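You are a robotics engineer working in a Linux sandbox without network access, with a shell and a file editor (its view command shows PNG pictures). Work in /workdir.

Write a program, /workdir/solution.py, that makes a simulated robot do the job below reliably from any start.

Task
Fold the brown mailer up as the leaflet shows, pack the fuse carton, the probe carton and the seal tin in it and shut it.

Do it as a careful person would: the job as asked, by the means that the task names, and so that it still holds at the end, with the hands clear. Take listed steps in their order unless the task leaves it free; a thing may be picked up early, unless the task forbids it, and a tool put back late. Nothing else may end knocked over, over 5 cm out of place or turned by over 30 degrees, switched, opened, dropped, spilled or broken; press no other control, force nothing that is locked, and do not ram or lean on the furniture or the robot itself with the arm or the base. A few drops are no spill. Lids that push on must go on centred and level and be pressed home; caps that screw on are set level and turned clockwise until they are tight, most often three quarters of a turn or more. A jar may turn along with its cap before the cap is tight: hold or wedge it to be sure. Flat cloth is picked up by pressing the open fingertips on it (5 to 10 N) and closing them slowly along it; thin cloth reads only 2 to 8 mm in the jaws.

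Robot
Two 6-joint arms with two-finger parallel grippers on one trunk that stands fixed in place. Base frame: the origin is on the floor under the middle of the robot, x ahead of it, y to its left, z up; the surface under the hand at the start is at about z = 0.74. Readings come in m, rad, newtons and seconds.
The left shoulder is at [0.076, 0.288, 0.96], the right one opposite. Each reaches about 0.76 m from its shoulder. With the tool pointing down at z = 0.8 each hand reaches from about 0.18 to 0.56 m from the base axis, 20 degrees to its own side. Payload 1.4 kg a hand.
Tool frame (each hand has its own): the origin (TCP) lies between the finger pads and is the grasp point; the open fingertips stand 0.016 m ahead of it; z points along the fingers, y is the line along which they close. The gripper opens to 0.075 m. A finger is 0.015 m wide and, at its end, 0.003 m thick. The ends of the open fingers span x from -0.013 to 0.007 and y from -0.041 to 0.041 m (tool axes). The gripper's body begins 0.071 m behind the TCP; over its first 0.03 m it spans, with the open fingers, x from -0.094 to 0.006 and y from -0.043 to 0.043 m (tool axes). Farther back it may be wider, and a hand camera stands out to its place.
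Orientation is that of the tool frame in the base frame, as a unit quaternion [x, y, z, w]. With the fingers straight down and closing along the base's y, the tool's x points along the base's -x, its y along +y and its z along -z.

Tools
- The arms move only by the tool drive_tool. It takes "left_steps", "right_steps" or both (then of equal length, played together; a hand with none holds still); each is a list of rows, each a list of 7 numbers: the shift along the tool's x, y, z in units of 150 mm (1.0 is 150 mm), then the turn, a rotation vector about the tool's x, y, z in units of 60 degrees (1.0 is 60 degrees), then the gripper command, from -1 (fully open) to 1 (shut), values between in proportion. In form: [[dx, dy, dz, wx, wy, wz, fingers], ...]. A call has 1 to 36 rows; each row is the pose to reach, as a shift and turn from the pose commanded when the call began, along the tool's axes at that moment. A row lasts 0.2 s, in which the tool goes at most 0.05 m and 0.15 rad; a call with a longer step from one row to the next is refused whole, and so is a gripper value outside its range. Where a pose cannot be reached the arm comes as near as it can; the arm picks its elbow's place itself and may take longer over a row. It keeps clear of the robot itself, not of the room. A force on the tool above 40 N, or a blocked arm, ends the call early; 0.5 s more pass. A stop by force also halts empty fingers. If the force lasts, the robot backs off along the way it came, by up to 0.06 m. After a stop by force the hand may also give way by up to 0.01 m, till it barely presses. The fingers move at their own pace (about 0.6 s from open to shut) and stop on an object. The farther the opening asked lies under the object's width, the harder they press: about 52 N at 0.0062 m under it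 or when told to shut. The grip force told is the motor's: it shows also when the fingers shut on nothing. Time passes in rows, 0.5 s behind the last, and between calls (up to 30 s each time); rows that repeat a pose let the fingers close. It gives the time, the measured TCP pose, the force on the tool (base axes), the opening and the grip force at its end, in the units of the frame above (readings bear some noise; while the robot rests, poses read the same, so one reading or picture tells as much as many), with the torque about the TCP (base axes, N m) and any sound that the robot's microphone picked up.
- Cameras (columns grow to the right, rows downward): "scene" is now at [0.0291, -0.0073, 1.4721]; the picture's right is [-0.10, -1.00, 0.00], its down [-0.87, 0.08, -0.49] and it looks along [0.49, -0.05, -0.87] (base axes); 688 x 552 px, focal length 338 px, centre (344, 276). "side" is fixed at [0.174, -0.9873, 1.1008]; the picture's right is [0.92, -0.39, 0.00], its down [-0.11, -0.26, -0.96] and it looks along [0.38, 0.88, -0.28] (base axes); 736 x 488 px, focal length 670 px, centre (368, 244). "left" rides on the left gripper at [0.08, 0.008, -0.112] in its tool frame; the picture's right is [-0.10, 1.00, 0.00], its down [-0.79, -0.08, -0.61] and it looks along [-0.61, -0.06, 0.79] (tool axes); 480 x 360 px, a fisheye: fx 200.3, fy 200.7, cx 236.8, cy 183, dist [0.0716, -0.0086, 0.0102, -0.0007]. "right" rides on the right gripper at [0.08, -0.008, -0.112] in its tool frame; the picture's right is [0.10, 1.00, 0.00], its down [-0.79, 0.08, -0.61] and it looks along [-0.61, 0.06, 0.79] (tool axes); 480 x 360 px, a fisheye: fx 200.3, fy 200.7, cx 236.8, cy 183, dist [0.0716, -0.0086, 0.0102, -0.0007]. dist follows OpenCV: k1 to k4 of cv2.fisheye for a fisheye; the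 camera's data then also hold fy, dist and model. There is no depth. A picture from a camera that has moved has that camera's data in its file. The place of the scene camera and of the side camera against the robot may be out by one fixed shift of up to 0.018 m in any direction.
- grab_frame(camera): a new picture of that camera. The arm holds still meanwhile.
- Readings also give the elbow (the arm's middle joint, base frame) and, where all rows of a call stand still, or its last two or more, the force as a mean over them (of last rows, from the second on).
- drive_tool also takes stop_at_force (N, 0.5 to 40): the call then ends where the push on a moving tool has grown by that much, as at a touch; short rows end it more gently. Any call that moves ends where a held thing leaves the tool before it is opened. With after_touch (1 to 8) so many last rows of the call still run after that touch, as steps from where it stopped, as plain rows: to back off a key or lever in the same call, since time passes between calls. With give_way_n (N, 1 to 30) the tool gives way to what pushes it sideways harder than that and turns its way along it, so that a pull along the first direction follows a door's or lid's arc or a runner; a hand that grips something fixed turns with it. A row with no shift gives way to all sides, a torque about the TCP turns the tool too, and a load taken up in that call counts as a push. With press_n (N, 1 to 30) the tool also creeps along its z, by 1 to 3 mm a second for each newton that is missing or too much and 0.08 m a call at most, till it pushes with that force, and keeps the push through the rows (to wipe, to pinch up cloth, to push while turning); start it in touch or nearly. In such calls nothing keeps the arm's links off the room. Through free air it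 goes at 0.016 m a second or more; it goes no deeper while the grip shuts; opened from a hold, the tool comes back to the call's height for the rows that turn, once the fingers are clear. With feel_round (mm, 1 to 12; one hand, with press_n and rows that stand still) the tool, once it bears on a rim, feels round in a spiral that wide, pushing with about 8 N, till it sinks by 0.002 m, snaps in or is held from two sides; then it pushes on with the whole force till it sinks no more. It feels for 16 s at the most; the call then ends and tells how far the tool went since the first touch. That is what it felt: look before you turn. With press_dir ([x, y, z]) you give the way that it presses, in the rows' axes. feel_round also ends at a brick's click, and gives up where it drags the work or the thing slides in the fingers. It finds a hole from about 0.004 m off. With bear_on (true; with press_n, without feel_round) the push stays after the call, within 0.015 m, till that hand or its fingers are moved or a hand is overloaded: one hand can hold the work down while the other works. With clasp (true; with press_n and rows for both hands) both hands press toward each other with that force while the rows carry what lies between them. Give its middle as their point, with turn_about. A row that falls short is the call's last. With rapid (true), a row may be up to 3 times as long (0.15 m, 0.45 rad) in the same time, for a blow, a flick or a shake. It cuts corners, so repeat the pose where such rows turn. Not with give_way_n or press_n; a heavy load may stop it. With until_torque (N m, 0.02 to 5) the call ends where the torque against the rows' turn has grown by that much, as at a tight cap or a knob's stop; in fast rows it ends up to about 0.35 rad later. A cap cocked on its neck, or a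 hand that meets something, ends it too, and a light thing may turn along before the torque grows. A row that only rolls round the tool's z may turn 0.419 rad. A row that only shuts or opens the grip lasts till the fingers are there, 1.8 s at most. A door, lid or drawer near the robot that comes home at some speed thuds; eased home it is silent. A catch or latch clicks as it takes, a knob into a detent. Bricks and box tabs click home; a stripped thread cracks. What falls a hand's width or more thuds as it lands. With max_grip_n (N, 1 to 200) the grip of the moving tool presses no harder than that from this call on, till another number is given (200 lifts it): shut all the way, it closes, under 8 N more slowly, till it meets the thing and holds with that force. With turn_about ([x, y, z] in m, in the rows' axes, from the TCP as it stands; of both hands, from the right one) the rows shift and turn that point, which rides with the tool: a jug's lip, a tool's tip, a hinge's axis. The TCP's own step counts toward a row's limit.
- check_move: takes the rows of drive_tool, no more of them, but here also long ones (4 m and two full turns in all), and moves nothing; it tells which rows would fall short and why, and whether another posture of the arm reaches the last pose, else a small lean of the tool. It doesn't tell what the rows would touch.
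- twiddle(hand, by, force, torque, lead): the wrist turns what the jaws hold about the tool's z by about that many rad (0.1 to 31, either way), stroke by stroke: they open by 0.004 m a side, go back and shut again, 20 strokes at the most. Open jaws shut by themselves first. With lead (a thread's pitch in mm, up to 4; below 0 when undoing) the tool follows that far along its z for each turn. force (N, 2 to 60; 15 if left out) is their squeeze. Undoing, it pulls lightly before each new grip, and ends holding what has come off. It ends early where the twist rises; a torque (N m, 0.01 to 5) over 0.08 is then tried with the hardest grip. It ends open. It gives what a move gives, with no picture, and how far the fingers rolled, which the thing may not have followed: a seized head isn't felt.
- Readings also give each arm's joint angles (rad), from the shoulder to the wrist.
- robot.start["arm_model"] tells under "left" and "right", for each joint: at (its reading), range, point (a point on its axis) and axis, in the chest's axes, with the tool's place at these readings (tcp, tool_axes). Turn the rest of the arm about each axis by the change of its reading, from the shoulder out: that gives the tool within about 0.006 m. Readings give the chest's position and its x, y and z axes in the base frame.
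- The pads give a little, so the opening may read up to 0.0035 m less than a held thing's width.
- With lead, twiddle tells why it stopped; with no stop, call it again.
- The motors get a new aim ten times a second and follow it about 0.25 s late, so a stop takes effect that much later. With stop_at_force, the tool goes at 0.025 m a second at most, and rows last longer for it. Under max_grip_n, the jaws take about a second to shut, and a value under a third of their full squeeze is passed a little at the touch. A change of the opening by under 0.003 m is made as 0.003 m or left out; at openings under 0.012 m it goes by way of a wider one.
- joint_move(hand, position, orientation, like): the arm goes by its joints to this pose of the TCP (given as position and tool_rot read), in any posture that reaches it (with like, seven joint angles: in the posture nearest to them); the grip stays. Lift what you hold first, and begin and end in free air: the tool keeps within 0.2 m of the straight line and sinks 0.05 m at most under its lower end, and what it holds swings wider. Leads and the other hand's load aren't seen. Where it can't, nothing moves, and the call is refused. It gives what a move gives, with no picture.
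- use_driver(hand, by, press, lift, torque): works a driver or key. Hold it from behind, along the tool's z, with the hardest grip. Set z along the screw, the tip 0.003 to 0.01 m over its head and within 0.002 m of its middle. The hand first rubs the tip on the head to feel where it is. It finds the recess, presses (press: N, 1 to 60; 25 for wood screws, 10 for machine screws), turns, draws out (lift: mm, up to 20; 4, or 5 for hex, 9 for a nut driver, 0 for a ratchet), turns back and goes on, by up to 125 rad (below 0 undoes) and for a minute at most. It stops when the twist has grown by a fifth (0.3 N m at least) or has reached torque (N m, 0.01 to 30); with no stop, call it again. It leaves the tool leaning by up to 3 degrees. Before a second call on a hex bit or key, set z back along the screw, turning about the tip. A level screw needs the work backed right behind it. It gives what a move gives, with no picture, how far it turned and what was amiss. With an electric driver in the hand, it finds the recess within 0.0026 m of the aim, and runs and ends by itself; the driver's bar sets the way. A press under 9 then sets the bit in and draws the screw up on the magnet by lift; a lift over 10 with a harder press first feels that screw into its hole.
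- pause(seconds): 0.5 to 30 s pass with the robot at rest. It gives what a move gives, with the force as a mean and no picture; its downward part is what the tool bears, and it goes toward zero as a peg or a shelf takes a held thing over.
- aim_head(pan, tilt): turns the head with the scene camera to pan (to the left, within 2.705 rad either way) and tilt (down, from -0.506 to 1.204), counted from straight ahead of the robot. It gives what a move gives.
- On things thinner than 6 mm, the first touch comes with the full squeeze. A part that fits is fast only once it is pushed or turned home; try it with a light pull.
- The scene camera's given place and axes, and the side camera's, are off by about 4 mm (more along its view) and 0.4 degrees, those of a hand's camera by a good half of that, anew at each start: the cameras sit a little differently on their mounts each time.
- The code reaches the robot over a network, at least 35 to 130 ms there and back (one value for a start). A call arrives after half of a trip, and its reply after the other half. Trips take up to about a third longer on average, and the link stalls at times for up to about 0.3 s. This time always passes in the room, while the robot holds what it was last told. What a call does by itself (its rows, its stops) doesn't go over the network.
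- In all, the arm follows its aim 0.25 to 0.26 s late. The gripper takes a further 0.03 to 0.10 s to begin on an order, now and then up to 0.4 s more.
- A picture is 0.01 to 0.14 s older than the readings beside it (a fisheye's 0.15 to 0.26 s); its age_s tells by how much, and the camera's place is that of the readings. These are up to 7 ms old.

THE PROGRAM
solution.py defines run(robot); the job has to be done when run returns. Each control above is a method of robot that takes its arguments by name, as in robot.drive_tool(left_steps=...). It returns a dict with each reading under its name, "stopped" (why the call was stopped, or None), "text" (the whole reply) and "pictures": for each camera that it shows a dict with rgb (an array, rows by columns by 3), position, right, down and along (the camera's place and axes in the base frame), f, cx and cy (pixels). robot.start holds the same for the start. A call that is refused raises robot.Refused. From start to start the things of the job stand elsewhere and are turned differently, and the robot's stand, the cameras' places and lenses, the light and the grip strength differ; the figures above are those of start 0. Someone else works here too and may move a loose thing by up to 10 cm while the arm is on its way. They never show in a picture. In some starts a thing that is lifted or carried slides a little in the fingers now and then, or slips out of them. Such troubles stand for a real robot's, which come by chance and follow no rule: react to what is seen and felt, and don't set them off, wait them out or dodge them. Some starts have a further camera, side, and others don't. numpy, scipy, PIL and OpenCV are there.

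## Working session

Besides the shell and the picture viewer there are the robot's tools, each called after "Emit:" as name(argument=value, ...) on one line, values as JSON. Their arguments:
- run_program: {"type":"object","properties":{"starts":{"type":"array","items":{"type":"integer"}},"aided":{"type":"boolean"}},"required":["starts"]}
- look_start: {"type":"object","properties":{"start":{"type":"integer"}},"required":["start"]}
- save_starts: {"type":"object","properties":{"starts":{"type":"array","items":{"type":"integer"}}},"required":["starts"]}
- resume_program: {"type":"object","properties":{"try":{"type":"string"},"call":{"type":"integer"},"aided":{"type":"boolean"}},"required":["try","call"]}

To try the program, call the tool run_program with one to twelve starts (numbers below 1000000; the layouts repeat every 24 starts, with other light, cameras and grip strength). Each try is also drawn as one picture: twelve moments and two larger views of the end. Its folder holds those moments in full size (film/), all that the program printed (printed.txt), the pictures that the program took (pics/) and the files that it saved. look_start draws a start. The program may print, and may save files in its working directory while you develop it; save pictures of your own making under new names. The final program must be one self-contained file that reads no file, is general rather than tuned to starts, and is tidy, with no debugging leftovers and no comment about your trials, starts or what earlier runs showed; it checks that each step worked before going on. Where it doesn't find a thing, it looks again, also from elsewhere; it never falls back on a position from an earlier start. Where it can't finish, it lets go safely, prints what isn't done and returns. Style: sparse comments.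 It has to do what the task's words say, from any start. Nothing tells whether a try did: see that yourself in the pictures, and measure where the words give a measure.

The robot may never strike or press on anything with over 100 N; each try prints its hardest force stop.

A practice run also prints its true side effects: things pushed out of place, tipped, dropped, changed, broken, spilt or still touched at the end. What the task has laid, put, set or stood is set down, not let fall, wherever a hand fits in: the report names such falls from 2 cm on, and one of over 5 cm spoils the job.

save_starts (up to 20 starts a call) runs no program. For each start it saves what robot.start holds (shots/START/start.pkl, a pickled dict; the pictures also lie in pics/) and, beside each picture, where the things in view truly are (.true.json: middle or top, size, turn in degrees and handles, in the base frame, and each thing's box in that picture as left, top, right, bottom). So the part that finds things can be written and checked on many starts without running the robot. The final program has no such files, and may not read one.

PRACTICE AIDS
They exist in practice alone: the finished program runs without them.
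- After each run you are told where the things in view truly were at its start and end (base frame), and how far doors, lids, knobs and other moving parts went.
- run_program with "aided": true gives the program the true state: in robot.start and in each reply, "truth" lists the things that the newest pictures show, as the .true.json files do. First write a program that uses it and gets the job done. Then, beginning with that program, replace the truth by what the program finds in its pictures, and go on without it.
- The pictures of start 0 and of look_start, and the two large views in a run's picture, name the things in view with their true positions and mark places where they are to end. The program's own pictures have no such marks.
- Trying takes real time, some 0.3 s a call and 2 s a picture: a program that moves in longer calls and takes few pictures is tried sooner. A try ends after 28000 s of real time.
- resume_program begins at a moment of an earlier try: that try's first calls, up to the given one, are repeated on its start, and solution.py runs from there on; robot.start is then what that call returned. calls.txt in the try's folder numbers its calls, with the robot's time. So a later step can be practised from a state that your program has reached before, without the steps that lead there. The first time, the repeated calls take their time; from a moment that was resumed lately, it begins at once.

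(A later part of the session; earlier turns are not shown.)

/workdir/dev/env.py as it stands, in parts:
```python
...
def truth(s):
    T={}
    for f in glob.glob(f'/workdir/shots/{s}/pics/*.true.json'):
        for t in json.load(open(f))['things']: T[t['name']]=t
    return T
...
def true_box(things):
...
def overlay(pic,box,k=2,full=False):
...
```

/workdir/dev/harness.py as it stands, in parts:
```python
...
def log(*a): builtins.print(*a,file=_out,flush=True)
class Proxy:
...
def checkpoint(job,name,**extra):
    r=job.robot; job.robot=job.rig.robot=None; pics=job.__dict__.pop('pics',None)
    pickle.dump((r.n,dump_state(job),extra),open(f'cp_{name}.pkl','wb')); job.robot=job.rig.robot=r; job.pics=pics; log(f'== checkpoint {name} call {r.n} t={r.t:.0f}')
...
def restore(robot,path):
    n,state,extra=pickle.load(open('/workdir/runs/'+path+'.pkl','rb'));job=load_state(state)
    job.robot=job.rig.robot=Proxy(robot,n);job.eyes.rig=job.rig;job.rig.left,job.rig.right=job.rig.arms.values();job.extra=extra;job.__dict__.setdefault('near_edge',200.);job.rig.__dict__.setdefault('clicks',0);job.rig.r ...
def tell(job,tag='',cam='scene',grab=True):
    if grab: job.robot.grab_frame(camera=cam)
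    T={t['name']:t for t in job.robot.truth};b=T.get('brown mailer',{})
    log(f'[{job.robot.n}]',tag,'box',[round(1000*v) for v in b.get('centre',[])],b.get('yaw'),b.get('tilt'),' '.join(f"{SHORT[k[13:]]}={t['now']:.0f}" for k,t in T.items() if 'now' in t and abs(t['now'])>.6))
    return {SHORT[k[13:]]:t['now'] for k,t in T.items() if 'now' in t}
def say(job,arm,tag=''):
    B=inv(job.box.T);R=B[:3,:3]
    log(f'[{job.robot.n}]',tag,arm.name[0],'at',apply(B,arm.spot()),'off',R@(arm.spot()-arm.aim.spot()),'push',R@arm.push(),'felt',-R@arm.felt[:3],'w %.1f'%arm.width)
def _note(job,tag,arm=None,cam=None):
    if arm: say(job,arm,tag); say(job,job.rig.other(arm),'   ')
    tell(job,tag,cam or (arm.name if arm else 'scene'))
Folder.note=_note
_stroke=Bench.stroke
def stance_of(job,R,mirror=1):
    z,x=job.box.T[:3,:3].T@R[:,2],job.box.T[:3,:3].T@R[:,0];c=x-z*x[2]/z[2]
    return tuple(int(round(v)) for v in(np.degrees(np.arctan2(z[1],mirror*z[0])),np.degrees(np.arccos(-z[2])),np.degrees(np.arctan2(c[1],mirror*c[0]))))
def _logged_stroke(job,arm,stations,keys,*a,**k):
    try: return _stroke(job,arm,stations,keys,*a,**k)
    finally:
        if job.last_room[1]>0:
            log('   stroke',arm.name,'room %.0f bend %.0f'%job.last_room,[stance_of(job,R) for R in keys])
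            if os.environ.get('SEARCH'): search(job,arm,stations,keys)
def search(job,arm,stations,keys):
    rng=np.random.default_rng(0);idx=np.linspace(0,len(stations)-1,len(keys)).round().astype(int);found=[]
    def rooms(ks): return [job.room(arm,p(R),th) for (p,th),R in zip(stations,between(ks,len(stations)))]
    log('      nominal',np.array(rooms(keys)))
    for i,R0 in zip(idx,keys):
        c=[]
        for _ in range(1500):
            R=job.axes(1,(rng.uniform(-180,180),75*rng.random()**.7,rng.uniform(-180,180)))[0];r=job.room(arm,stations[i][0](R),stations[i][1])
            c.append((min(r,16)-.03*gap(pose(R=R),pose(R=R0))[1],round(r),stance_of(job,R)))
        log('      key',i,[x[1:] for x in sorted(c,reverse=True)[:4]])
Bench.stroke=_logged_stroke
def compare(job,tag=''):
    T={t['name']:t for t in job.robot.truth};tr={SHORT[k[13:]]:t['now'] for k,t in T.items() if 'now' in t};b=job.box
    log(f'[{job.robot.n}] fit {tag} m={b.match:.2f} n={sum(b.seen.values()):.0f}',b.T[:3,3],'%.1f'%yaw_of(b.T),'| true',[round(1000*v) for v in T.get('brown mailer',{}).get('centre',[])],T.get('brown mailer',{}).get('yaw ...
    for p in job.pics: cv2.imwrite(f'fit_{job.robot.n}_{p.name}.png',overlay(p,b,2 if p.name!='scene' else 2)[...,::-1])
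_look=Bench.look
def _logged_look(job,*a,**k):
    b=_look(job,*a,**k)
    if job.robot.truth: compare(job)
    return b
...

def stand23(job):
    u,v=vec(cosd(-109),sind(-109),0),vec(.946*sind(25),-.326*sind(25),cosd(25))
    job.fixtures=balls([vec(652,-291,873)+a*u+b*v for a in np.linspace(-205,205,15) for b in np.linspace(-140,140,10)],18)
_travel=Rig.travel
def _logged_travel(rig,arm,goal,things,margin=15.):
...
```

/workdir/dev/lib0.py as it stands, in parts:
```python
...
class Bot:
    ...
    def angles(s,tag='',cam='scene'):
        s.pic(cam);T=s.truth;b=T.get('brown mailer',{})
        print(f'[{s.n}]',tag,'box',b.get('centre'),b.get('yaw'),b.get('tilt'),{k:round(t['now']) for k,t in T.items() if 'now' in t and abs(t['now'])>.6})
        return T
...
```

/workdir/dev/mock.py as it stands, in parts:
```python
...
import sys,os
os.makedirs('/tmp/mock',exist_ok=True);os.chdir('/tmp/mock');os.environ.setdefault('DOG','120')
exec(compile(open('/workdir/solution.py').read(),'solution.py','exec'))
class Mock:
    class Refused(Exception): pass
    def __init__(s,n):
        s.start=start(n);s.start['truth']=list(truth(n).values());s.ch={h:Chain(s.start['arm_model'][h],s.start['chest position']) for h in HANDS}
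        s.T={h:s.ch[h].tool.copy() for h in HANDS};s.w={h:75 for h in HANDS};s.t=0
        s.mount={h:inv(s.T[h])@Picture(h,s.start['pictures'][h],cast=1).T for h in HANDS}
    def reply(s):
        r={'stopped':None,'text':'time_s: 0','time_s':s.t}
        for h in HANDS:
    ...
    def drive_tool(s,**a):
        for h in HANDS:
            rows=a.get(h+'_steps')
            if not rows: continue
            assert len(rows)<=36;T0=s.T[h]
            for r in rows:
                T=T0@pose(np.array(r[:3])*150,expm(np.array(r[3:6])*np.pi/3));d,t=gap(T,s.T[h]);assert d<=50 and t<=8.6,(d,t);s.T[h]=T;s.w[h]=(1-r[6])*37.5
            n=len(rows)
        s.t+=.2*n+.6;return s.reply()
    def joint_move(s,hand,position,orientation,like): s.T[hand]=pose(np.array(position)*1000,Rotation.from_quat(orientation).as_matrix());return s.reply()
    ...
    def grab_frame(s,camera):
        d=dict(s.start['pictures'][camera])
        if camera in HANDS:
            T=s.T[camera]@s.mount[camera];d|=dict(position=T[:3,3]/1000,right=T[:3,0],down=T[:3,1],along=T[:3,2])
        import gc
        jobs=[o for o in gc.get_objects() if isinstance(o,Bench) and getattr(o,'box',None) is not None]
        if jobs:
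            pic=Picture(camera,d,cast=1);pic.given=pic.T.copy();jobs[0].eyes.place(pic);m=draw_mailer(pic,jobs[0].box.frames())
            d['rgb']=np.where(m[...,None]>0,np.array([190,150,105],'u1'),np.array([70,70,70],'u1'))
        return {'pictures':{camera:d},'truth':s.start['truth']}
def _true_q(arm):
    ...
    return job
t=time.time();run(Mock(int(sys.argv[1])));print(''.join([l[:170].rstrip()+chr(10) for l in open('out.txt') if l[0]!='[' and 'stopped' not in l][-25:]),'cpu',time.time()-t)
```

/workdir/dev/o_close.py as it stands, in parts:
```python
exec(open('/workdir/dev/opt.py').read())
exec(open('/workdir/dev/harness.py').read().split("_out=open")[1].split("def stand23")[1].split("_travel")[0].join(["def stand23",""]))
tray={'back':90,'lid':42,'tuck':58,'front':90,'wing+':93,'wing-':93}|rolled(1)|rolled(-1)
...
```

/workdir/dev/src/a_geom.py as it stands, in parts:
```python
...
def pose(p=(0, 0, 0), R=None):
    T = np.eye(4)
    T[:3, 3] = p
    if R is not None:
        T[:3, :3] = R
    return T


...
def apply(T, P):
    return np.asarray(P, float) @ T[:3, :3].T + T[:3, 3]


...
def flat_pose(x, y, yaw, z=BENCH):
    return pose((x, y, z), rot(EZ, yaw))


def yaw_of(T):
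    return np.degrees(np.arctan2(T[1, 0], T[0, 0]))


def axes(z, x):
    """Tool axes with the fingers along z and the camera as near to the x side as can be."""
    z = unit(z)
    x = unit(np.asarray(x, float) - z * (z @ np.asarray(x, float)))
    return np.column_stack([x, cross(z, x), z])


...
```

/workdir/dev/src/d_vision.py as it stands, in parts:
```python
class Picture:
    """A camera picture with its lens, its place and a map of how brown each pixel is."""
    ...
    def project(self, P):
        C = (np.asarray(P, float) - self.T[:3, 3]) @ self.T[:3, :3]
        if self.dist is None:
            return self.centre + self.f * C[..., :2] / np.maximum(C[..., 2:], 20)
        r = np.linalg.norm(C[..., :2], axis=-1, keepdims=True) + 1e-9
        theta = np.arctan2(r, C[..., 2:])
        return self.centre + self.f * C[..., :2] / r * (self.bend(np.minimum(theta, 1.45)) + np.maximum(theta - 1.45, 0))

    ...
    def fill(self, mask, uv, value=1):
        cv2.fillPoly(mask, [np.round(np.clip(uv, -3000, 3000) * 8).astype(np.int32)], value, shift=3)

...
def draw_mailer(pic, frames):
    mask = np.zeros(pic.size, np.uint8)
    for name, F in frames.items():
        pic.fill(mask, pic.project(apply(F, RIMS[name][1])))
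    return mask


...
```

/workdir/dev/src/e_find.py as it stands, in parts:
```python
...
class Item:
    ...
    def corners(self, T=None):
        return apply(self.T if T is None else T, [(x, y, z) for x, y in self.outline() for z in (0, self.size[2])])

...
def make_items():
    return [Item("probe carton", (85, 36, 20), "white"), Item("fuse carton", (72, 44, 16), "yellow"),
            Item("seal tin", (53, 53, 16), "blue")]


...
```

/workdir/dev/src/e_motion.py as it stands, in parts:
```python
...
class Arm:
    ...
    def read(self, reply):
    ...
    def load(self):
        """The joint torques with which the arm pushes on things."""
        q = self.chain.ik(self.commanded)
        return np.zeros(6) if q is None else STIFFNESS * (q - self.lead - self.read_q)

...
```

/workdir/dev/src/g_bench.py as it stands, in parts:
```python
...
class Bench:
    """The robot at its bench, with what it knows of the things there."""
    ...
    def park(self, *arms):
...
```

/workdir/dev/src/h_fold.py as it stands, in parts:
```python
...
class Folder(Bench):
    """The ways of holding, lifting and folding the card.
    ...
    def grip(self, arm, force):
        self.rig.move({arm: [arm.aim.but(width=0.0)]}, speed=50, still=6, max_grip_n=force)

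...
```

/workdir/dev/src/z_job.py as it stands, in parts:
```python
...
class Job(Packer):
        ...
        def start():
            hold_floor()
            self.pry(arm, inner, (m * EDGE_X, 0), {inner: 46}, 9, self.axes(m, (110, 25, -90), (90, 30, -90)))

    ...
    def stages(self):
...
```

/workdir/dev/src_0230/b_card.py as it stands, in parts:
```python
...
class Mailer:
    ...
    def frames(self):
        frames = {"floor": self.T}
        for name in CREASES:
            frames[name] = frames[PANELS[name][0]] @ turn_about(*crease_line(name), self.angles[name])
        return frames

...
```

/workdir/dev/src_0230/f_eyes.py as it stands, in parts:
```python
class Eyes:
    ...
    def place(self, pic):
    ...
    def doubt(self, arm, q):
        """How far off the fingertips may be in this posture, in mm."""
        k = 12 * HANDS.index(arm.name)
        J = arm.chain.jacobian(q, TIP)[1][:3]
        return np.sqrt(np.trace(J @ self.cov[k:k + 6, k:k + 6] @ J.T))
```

```bash
cd /workdir/dev; python3 - <<'EOF'
def sub(path, a, b, n=1):
    s=open(path).read(); assert a in s,(path,a); open(path,'w').write(s.replace(a,b,n))
def cut(path,a,b,new):
    s=open(path).read(); i=s.index(a); j=s.index(b,i) if b else len(s); open(path,'w').write(s[:i]+new+s[j:])
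f='harness.py'
cut(f,'def stand23','_travel=','')
cut(f,'def _note','_stroke=','''def _note(job,tag,arm=None,cam=None):
    if arm: say(job,arm,tag)
    if not job.robot.truth: return
    if tag=='found':
        T={t['name']:t for t in job.robot.truth}
        log(f'[{job.robot.n}] found',' | '.join(f"{i.name[:4]} "+('None' if i.T is None else f"{i.T[:2,3]} {yaw_of(i.T):.0f}{' IN'+str(apply(inv(job.box.T),i.T[:3,3])) if i.packed else ''}")+(f" ({[round(1000*v) for v in T[i.name]['centre']]} {T[i.name].get('yaw')} {T[i.name].get('tilt')})" if i.name in T else '') for i in job.items))
    elif arm and not os.environ.get('QUICK'): tell(job,tag,cam or arm.name)
    elif not arm: log(f'[{job.robot.n}] -- {tag}')
Folder.note=_note
print=log
def drive(robot,first=0,last=99,cp=None,prepare=None):
    import traceback
    job=restore(robot,cp) if cp else Job(Proxy(robot));t0=time.time()
    if prepare: prepare(job)
    try:
        for i,(name,f) in enumerate(job.stages()):
            if first<=i<=last:
                f();checkpoint(job,str(i+1));log('== DONE',i,name,f'real {time.time()-t0:.0f}')
                if i==0: log('stand',job.stand[:2,3],yaw_of(job.stand),'limits',np.array(job.limits).ravel(),'doubt',[round(job.eyes.doubt(a,a.chain.ik(pose((400,0,760),axes(-EZ,-EX)))),1) for a in job.rig.arms.values()])
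    except Exception as e:
        log('== FAILED',name,repr(e)); log(''.join(traceback.format_tb(e.__traceback__)[-1 if isinstance(e,Failed) else -4:]))
        try: job.robot.grab_frame(camera='side'); job.park()
        except Exception as e: log('park',repr(e))
    return job
''')
sub(f,"job.__dict__.setdefault('near_edge',200.);","")
sub(f,"if job.robot.truth: compare(job)","compare(job)")
sub(f,"T={t['name']:t for t in job.robot.truth};tr=","T={t['name']:t for t in job.robot.truth or []};tr=")
sub(f,"for k in b.doubt))","for k in b.doubt if b.doubt[k]>1.5 or abs(b.angles[k]-tr.get(k,b.angles[k]))>3 or k in job.asked))")
sub(f,"    b=_look(job,*a,**k)\n","    b=_look(job,*a,**k);job.asked=list(k.get('scan') or [])+list(k.get('loose') or [])\n")
sub(f,"overlay(p,b,2 if p.name!='scene' else 2)[...,::-1])","overlay(p,b,2)[...,::-1],[cv2.IMWRITE_JPEG_QUALITY,88])")
sub(f,"fit_{job.robot.n}_{p.name}.png","fit_{job.robot.n}_{p.name}.jpg")
sub(f,"if job.last_room[1]>0:","if job.last_room[0]<4 or job.last_room[1]>25:")
f='mock.py'
sub(f,"class Mock:","""STANDS=json.load(open('/workdir/dev/stands.json'));N=int(sys.argv[1]);_S=STANDS[str(N%24)]
find_stand=lambda pic: flat_pose(*_S[:3])
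find_bench=lambda pic: (_S[3],_S[4])
_seat=Folder.seat
def _mock_seat(job,arm,m): job.rig.clicks+=1;_seat(job,arm,m);job.rig.clicks+=1
Folder.seat=_mock_seat
JOBS=[]
_init=Bench.__init__
def _mock_init(job,r): _init(job,r);JOBS.append(job)
Bench.__init__=_mock_init
class Mock:""")
sub(f,"s.t=0\n","s.t=0;s.grip={h:200 for h in HANDS};s.held={};s.items=make_items();T=truth(n);s.box=true_box(T)\n        for i in s.items: i.T=flat_pose(*np.array(T[i.name]['centre'][:2])*1000,T[i.name]['yaw'])\n")
sub(f,"            n=len(rows)\n","""            n=len(rows);s.grip[h]=a.get('max_grip_n',s.grip[h])
            if h in s.held:
                i,rel=s.held[h];i.T=s.T[h]@rel
                if s.w[h]>i.size[1]: del s.held[h];i.T=flat_pose(*i.T[:2,3],yaw_of(i.T))
                else: s.w[h]=i.size[1]-1
            elif s.w[h]<1 and s.grip[h]<100:
                s.w[h]=10
                for i in s.items:
                    if np.linalg.norm(i.T[:3,3]-apply(s.T[h],TIP))<35 and s.grip[h]<10: s.held[h]=i,inv(s.T[h])@i.T;s.w[h]=i.size[1]-1
""")
cut(f,"        import gc","        return {'pictures'","""        job=JOBS[-1];pic=Picture(camera,d,cast=1);pic.given=pic.T.copy();job.eyes.place(pic);m=draw_mailer(pic,(job.box or s.box).frames())
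        rgb=np.where(m[...,None]>0,np.array([190,150,105],'u1'),np.array([70,70,70],'u1'))
        for i,c in zip(s.items,((230,230,230),(220,180,30),(30,90,200))): pic.fill(rgb,cv2.convexHull(pic.project(i.corners()).astype('f4'))[:,0],c)
        d['rgb']=rgb
""")
sub(f,"'truth':s.start['truth']}","'truth':None}")
sub(f,"s.start['truth']=list(truth(n).values());","")
sub(f,"    return job\n","""    JOBS.append(job)
    for i,j in zip(robot.items,job.items):
        if j.T is not None: i.T=j.T.copy()
    return job
cv2.imwrite=lambda *a:None
""")
sub(f,"os.makedirs('/tmp/mock',exist_ok=True);os.chdir('/tmp/mock')","D='/tmp/mock'+sys.argv[1];os.makedirs(D,exist_ok=True);os.chdir(D)")
sub(f,"run(Mock(int(sys.argv[1])));print(","run(Mock(N%24));builtins.print(")
sub(f,"if l[0]!='[' and 'stopped' not in l][-25:]","if l[0]!='[' and 'checkpoint' not in l and ('DONE' not in l or os.environ.get('ALL'))][-25:]")
import json
S={0:(690,-200,-100,192),1:(645,-240,-102,208),2:(665,-130,-80,186),3:(737,-200,-94,252),4:(650,-100,-100,185),5:(600,-208,-101,196),6:(640,-230,-100,196),7:(570,-110,-72,185),8:(532,-230,-73,185),9:(700,-42,-94,202),10:(650,-207,-80,206),11:(585,-210,-88,208),12:(740,-250,-100,242),13:(720,-100,-94,185),14:(745,-152,-94,260),15:(640,-82,-100,185),16:(745,-10,-94,185),17:(715,-47,-107,242),18:(680,-100,-88,185),19:(620,-205,-92,185),20:(742,-202,-89,298),21:(730,-262,-84,246),22:(715,-167,-87,242),23:(648,-64,-109,185)}
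json.dump({k:[*v,700] for k,v in S.items()},open('stands.json','w'))
EOF
cat > ../solution.py <<'EOF'
exec(open('/workdir/dev/harness.py').read())
def run(robot):
    drive(robot)
EOF
export OMP_NUM_THREADS=1; (ALL=1 DOG=500 timeout 520 python3 mock.py 23 > /tmp/m23.txt 2>&1 &  DOG=500 timeout 520 python3 mock.py 10 > /tmp/m10.txt 2>&1; wait); tail -n 30 /tmp/m23.txt /tmp/m10.txt
```

```text
==> /tmp/m23.txt <==
== DONE 0 finding the things real 7
stand [648. -64.] -109.0 limits [ 185.   745.  -508.7  700. ] doubt [np.float64(3.0), np.float64(2.7)]
== DONE 1 making room real 8
== DONE 2 placing the blank real 15
== DONE 3 calibrating real 17
== DONE 4 the back wall real 22
== DONE 5 turning the mailer real 23
== DONE 6 the front wall real 28
== DONE 7 the right ears real 32
== DONE 8 the left ears real 37
== DONE 9 the right side real 42
== DONE 10 the left side real 48
== FAILED packing Failed('could not pack the seal tin')
  File "/workdir/dev/src/z_job.py", line 29, in step
    raise Failed(f"could not {what}")

park KeyError('side')
 cpu 99.45821046829224

==> /tmp/m10.txt <==
stand [ 650. -207.] -80.0 limits [ 206.   766.  -668.5  700. ] doubt [np.float64(2.6), np.float64(2.6)]
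   stroke right room 3 bend 10 [(167, 59, -87), (131, 38, -102), (108, 29, -113)]
   stroke left room 4 bend 27 [(13, 59, -93), (49, 38, -78), (72, 29, -67)]
== FAILED packing Failed('could not pack the seal tin')
  File "/workdir/dev/src/z_job.py", line 29, in step
    raise Failed(f"could not {what}")

park KeyError('side')
 cpu 92.45289707183838
```

```bash
cd /workdir/dev; wc -l src/*.py; tail -30 /tmp/mock23/out.txt
```

```text
   178 src/a_geom.py
   110 src/b_card.py
   130 src/c_body.py
   207 src/d_vision.py
   178 src/e_find.py
   316 src/e_motion.py
    61 src/f_eyes.py
   260 src/g_bench.py
   275 src/h_fold.py
   111 src/j_close.py
   199 src/k_pack.py
   334 src/z_job.py
  2359 total
[428] down l at [-394.   -83.4    0.5] off [ 0. -0. -0.] push [-0.1 -1.2  4.3] felt [0. 0. 0.] w 68.0
[430] gripped l at [-394.   -83.4    3. ] off [ 0. -0. -0.] push [-0.3  0.4 -0.9] felt [0. 0. 0.] w 43.0
[435] fit  m=0.96 n=435 [412.8  -3.  740. ] -89.5 | true [] None tuck=19~2(nan)
[436] set down l at [-1.2 -5.9  3.7] off [-0. -0. -0.] push [-0.3 -0.4  1.9] felt [0. 0. 0.] w 43.0
[440] fit  m=0.98 n=208 [411.8  -3.2 740. ] -89.7 | true [] None 
[446] down r at [ 412.4 -167.3    0.9] off [-0. -0. -0.] push [ 0.1 -0.5  1.6] felt [0. 0. 0.] w 75.0
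[448] gripped r at [ 412.4 -167.3    3.4] off [-0. -0. -0.] push [ 0.   0.5 -3.3] felt [0. 0. 0.] w 52.0
[451] set down r at [386.3 -79.2   0.9] off [-0. -0. -0.] push [-0.4 -0.7  2.7] felt [0. 0. 0.] w 52.0
[455] fit  m=0.98 n=209 [411.   -3.3 740. ] -89.7 | true [] None 
[460] down r at [389.8 -83.    0.9] off [-0. -0. -0.] push [-0.1 -0.7  2.2] felt [0. 0. 0.] w 75.0
[462] gripped r at [389.8 -83.    3.4] off [-0. -0. -0.] push [ 0.2  1.  -3.1] felt [0. 0. 0.] w 52.0
[465] set down r at [386.2 -78.2   0.9] off [-0. -0. -0.] push [-0.4 -0.7  2.7] felt [0. 0. 0.] w 52.0
[469] fit  m=0.98 n=211 [410.2  -3.4 740. ] -89.7 | true [] None 
[474] down r at [386.9 -79.3   0.9] off [-0. -0. -0.] push [-0.1 -0.7  2.2] felt [0. 0. 0.] w 75.0
[476] gripped r at [386.9 -79.3   3.4] off [-0. -0. -0.] push [ 0.2  1.  -3.1] felt [0. 0. 0.] w 52.0
[479] set down r at [386.1 -77.4   0.9] off [-0. -0. -0.] push [-0.4 -0.7  2.7] felt [0. 0. 0.] w 52.0
[483] fit  m=0.99 n=210 [409.4  -3.5 740. ] -89.7 | true [] None 
[488] down r at [387.1 -77.7   0.9] off [-0. -0. -0.] push [-0.1 -0.7  2.2] felt [0. 0. 0.] w 75.0
[490] gripped r at [387.1 -77.7   3.4] off [-0. -0. -0.] push [ 0.2  1.  -3.1] felt [0. 0. 0.] w 52.0
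[493] set down r at [386.2 -76.1   0.9] off [-0. -0. -0.] push [-0.4 -0.7  2.7] felt [0. 0. 0.] w 52.0
[497] fit  m=0.99 n=208 [408.5  -3.5 740. ] -89.7 | true [] None 
[502] down r at [386.9 -77.1   0.9] off [-0. -0. -0.] push [-0.1 -0.7  2.2] felt [0. 0. 0.] w 75.0
[504] gripped r at [386.9 -77.1   3.4] off [-0. -0. -0.] push [ 0.2  1.  -3.1] felt [0. 0. 0.] w 52.0
[507] set down r at [386.1 -75.2   0.9] off [-0. -0. -0.] push [-0.4 -0.7  2.7] felt [0. 0. 0.] w 52.0
[511] fit  m=0.98 n=210 [407.6  -3.8 740. ] -89.7 | true [] None 
== FAILED packing Failed('could not pack the seal tin')
  File "/workdir/dev/src/z_job.py", line 29, in step
    raise Failed(f"could not {what}")

park KeyError('side')
```

```bash
cd /workdir/dev; cat src/k_pack.py
```

```text
GRIP = 8.0


def grasp(T, width, lean, slide, skew=0.0, tilt=0.0):
    """The aim for jaws across an item at the pose T, with the fingers leaning along its x."""
    R = T[:3, :3] @ rot(EZ, skew) @ rot(EX, tilt) @ pointing(EX, lean, -EX)
    return aim_at(apply(T, (slide, 0, 2.5 + 8.5 * sind(lean) + width / 2 * abs(sind(tilt)))), R, width)


class Packer(Closer):
    """The ways of finding and moving the things that go into the mailer."""

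    def find(self, items, *names, reach=np.inf):
        """Updates items from new pictures, looking no farther than reach from where they were."""
        pics = [self.eyes.picture(name) for name in names or ["scene"]]
        frames = self.box.frames()
        walls = [apply(frames[k], [(*p, 0) for p in PANELS[k][3]]) for k in ("front", "outer+", "outer-") if self.box.angles[k] > 60]
        for pic in pics:
            pic.hide([stand_piece(self.stand)] + walls, 1)
        for item in items:
            old, window = item.T, self.limits
            if old is not None:
                window = [(max(low, at - reach), min(high, at + reach)) for (low, high), at in zip(window, old[:2, 3])]
            item.T = find_item(pics, item, *window)
            if item.T is None:
                continue
            if old is not None and abs(wrap(yaw_of(item.T) - yaw_of(old))) > 90:
                item.T = item.T @ pose(R=rot(EZ, 180))
            x, y, _ = np.abs(apply(inv(self.box.T), item.corners())).T
            if walls and x.mean() < FLOOR_X and y.mean() < FLOOR_Y:
                item.T[2, 3] += 2 * HALF
            item.packed = bool(walls) and x.max() < 78 and apply(inv(self.box.T), item.corners())[:, 1].min() > -50 and y.max() < 63
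        self.note("found")
        return all(item.T is not None for item in items)

    def seek(self, item):
        """Finds an item anew, if need be with the hands' cameras from several places."""
        if self.find([item]):
            return
        self.park()
        if self.find([item]):
            return
        for x, y in ((330, 60), (330, 380), (420, 250)):
            for arm in self.rig.arms.values():
                self.travel(arm, Aim(pose((x, arm.side * y, BENCH + 290), pointing(EX, 25, -EX)), OPEN))
                seen = self.find([item], arm.name)
                self.park(arm)
                if seen:
                    return
        raise Failed(f"the {item.name} is nowhere to be seen")

    def choose_grasp(self, arm, item, goals):
        """A grasp that has room where the item lies and along one of the goals, each a list of its poses."""
        start, item.T = item.T, None
        things = self.around(arm)
        item.T, width = start, item.size[1]
        options = list(product(range(0, 360, 20) if item.round else (0, 180), (22, 12, 32, 2, 42), (24, 12),
                               [0] if item.round else (0, -10, 10, -22), (0, -14, 14, -26, 26), (0, -12, 12)))

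        def cost(option):
            _, lean, spare, slide, skew, tilt = option
            return 0.05 * abs(lean - 20) - 0.15 * spare + 0.1 * abs(slide) + 0.25 * abs(skew) + 0.35 * abs(tilt)

        for need in (9, 4, 0):
            ends = {}
            for heading, lean, spare, slide, skew, tilt in sorted(options, key=cost):
                turned = pose(R=rot(EZ, heading))
                opening = min(width / cosd(skew) + spare + 0.6 * abs(skew), OPEN)
                aim = grasp(start @ turned, opening, lean, slide, skew, tilt)
                if not arm.reaches(aim.shifted(35 * EZ)) or self.room(arm, aim, things) < need:
                    continue
                if (lean, slide) not in ends:
                    ways = ([grasp(T, width + 7, lean, slide) for T in goal] for goal in goals)
                    ends[lean, slide] = next((way for way in ways if all(self.room(arm, end, things) >= need - 6 for end in way)), None)
                if ends[lean, slide]:
                    return aim, ends[lean, slide]
        return None

    def pick(self, arm, item, aim):
        planned = item.T
        self.travel(arm, aim.shifted(35 * EZ))
        if not self.find([item], "scene", arm.name, reach=150):
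            raise Moved(f"the {item.name} is gone")
        if item.round:
            item.T[:3, :3] = planned[:3, :3]
        shift, turn = gap(planned, item.T)
        if shift > 15 or turn > 15:
            raise Moved(f"the {item.name} has moved")
        aim = aim.but(T=item.T @ inv(planned) @ aim.T)
        arm.engaged = True
        self.move(arm, aim.shifted(25 * EZ), aim.shifted(-5 * EZ), speed=40, still=2)
        self.note("down", arm)
        aim = aim.shifted((arm.spot() - aim.spot()) * EZ + 2.5 * EZ)
        self.move(arm, aim, still=0)
        self.grip(arm, GRIP)
        self.note("gripped", arm)
        arm.cargo = balls(apply(inv(aim.T), item.balls()[:, :3]), item.size[2] / 2)
        item.T, item.packed = None, False
        self.check_hold(arm, item)
        self.move(arm, arm.aim.shifted(35 * EZ), resume=0)

    def check_hold(self, arm, item):
        if not -7 < arm.width - item.size[1] < 4:
            raise Failed(f"the {item.name} is not in the jaws")

    def shift_item(self, arm, item, goals, by_way_of=None):
        """Picks an item up and sets it down along one of the goals; tells whether a grasp was found for that."""
        chosen = self.choose_grasp(arm, item, goals)
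        if chosen is None:
            return False
        aim, way = chosen
        held = [end.but(width=0.0) for end in way]
        try:
            self.pick(arm, item, aim)
            if by_way_of is not None:
                low = held[0].shifted(by_way_of - held[0].spot())
                if self.room(arm, low, self.around(arm)) > 25:
                    self.travel(arm, low)
            self.check_hold(arm, item)
            self.travel(arm, held[0])
            self.check_hold(arm, item)
            if by_way_of is not None:
                self.confirm(arm, 7.0)
            self.move(arm, *held[1:], held[-1].shifted(-5 * EZ), speed=50, still=2, resume=0)
            self.note("set down", arm)
            self.move(arm, arm.aim.but(width=way[-1].width), max_grip_n=200, still=3)
            self.move(arm, way[-1].shifted(25 * EZ), way[0].shifted((way[-1].spot() - way[1].spot()) * (1, 1, 0)))
            arm.engaged = False
        except Failed:
            self.put_back(arm, item)
            raise
        finally:
            arm.cargo = None
        return True

    def put_back(self, arm, item):
        """Sets down whatever a hand may still hold, at a free place on the bench."""
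        if arm.cargo is not None and arm.width > 8:
            hand = arm.aim.but(force=(0, 0, 0))
            above = hand.shifted(self.parking(arm, item)[0][0][:3, 3] + 5 * EZ - hand.spot())
            self.travel(arm, above)
            self.move(arm, above.shifted(-38 * EZ), speed=40, resume=0)
        self.free(arm)

    def parking(self, arm, item, zone=None):
        """Goals for an item on its own side of the bench, clear of the other things and of a zone."""
        (near, _), (right, left) = self.limits
        others = np.vstack([self.standing, card_balls(self.box)] + [o.balls() for o in self.items if o is not item and o.T is not None])
        found = []
        for x, y in product(np.arange(near + 70, near + 330, 20), arm.side * np.arange(330, 660, 20)):
            outward = yaw_of(pose(R=axes(EZ, vec(x, y, 0) - arm.chain.points[0])))
            for turn in (0, -40, 40):
                T = flat_pose(x, y, outward + turn)
                corners = item.corners(T)
                if corners[:, 1].min() < right + 25 or corners[:, 1].max() > left - 25 or apart(item.balls(T), others) < 40:
                    continue
                if zone is None or (corners[:, :2] @ zone[:, :2].T + zone[:, 2]).max(1).min() > 10:
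                    found.append((np.hypot(x - 330, abs(y) - 400) + 0.3 * abs(turn), [pose(35 * EZ) @ T, T]))
        if not found:
            raise Failed(f"there is no free place for the {item.name}")
        return [goal for _, goal in sorted(found, key=lambda pair: pair[0])[:60]]

    def draw_near(self, arm, item):
        """Drags an item toward the arm's foot under a fingertip."""
        start, inward = item.T, unit((arm.chain.points[0] - item.T[:3, 3]) * (1, 1, 0))
        item.T = None
        things = self.around(arm)
        item.T = start
        places = [apply(start, (0, 0, item.size[2])) + t * inward for t in np.linspace(8, 108, 5)]
        ways = [self.dragging(arm, places, lean, camera) for lean in (35, 45, 55, 62) for camera in (0, -90, 90)]
        way = max(ways, key=lambda way: min(10, *[self.room(arm, aim, things) for aim in way + [way[0].shifted(20 * EZ)]]))
        self.travel(arm, way[0].shifted(20 * EZ))
        arm.engaged = True
        self.move(arm, way[0], way[0].but(force=-3 * EZ), *[aim.but(force=1.2 * inward - 3 * EZ) for aim in way], speed=40)
        self.free(arm)

    def hand_for(self, item):
        return self.rig.left if item.T[1, 3] > (60 if item.round else -60) else self.rig.right

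    def set_aside(self, item, zone=None):
        arm = self.hand_for(item)
        self.park(self.rig.other(arm))
        if not self.shift_item(arm, item, self.parking(arm, item, zone)):
            self.draw_near(arm, item)

    def pack(self, item, lowered_at, ends_at):
        """Lowers an item into the tray where there is room and slides it up to its place."""
        arm, height = self.hand_for(item), 2 * HALF
        for other in self.items:
            if other is not item and other.packed and apart(other.balls(), item.balls(self.box.T @ flat_pose(ends_at, 4, 90, height))) < -10:
                lowered_at, height = ends_at, height + other.size[2]
        goals = [[self.box.T @ flat_pose(x, y, heading, z) for x, y, z in
                  ((lowered_at, -8, 95), (lowered_at, 4, height + 26), (lowered_at, 4, height + 4), (ends_at, 4, height + 4), (ends_at, 4, height))]
                 for heading in ((90 + 90 * -arm.side, 90 + 75 * -arm.side) if item.round else [90])]
        self.park(self.rig.other(arm))
        if not self.shift_item(arm, item, goals, self.box.at(-arm.side * 220, -15, 40)):
            self.set_aside(item)
```

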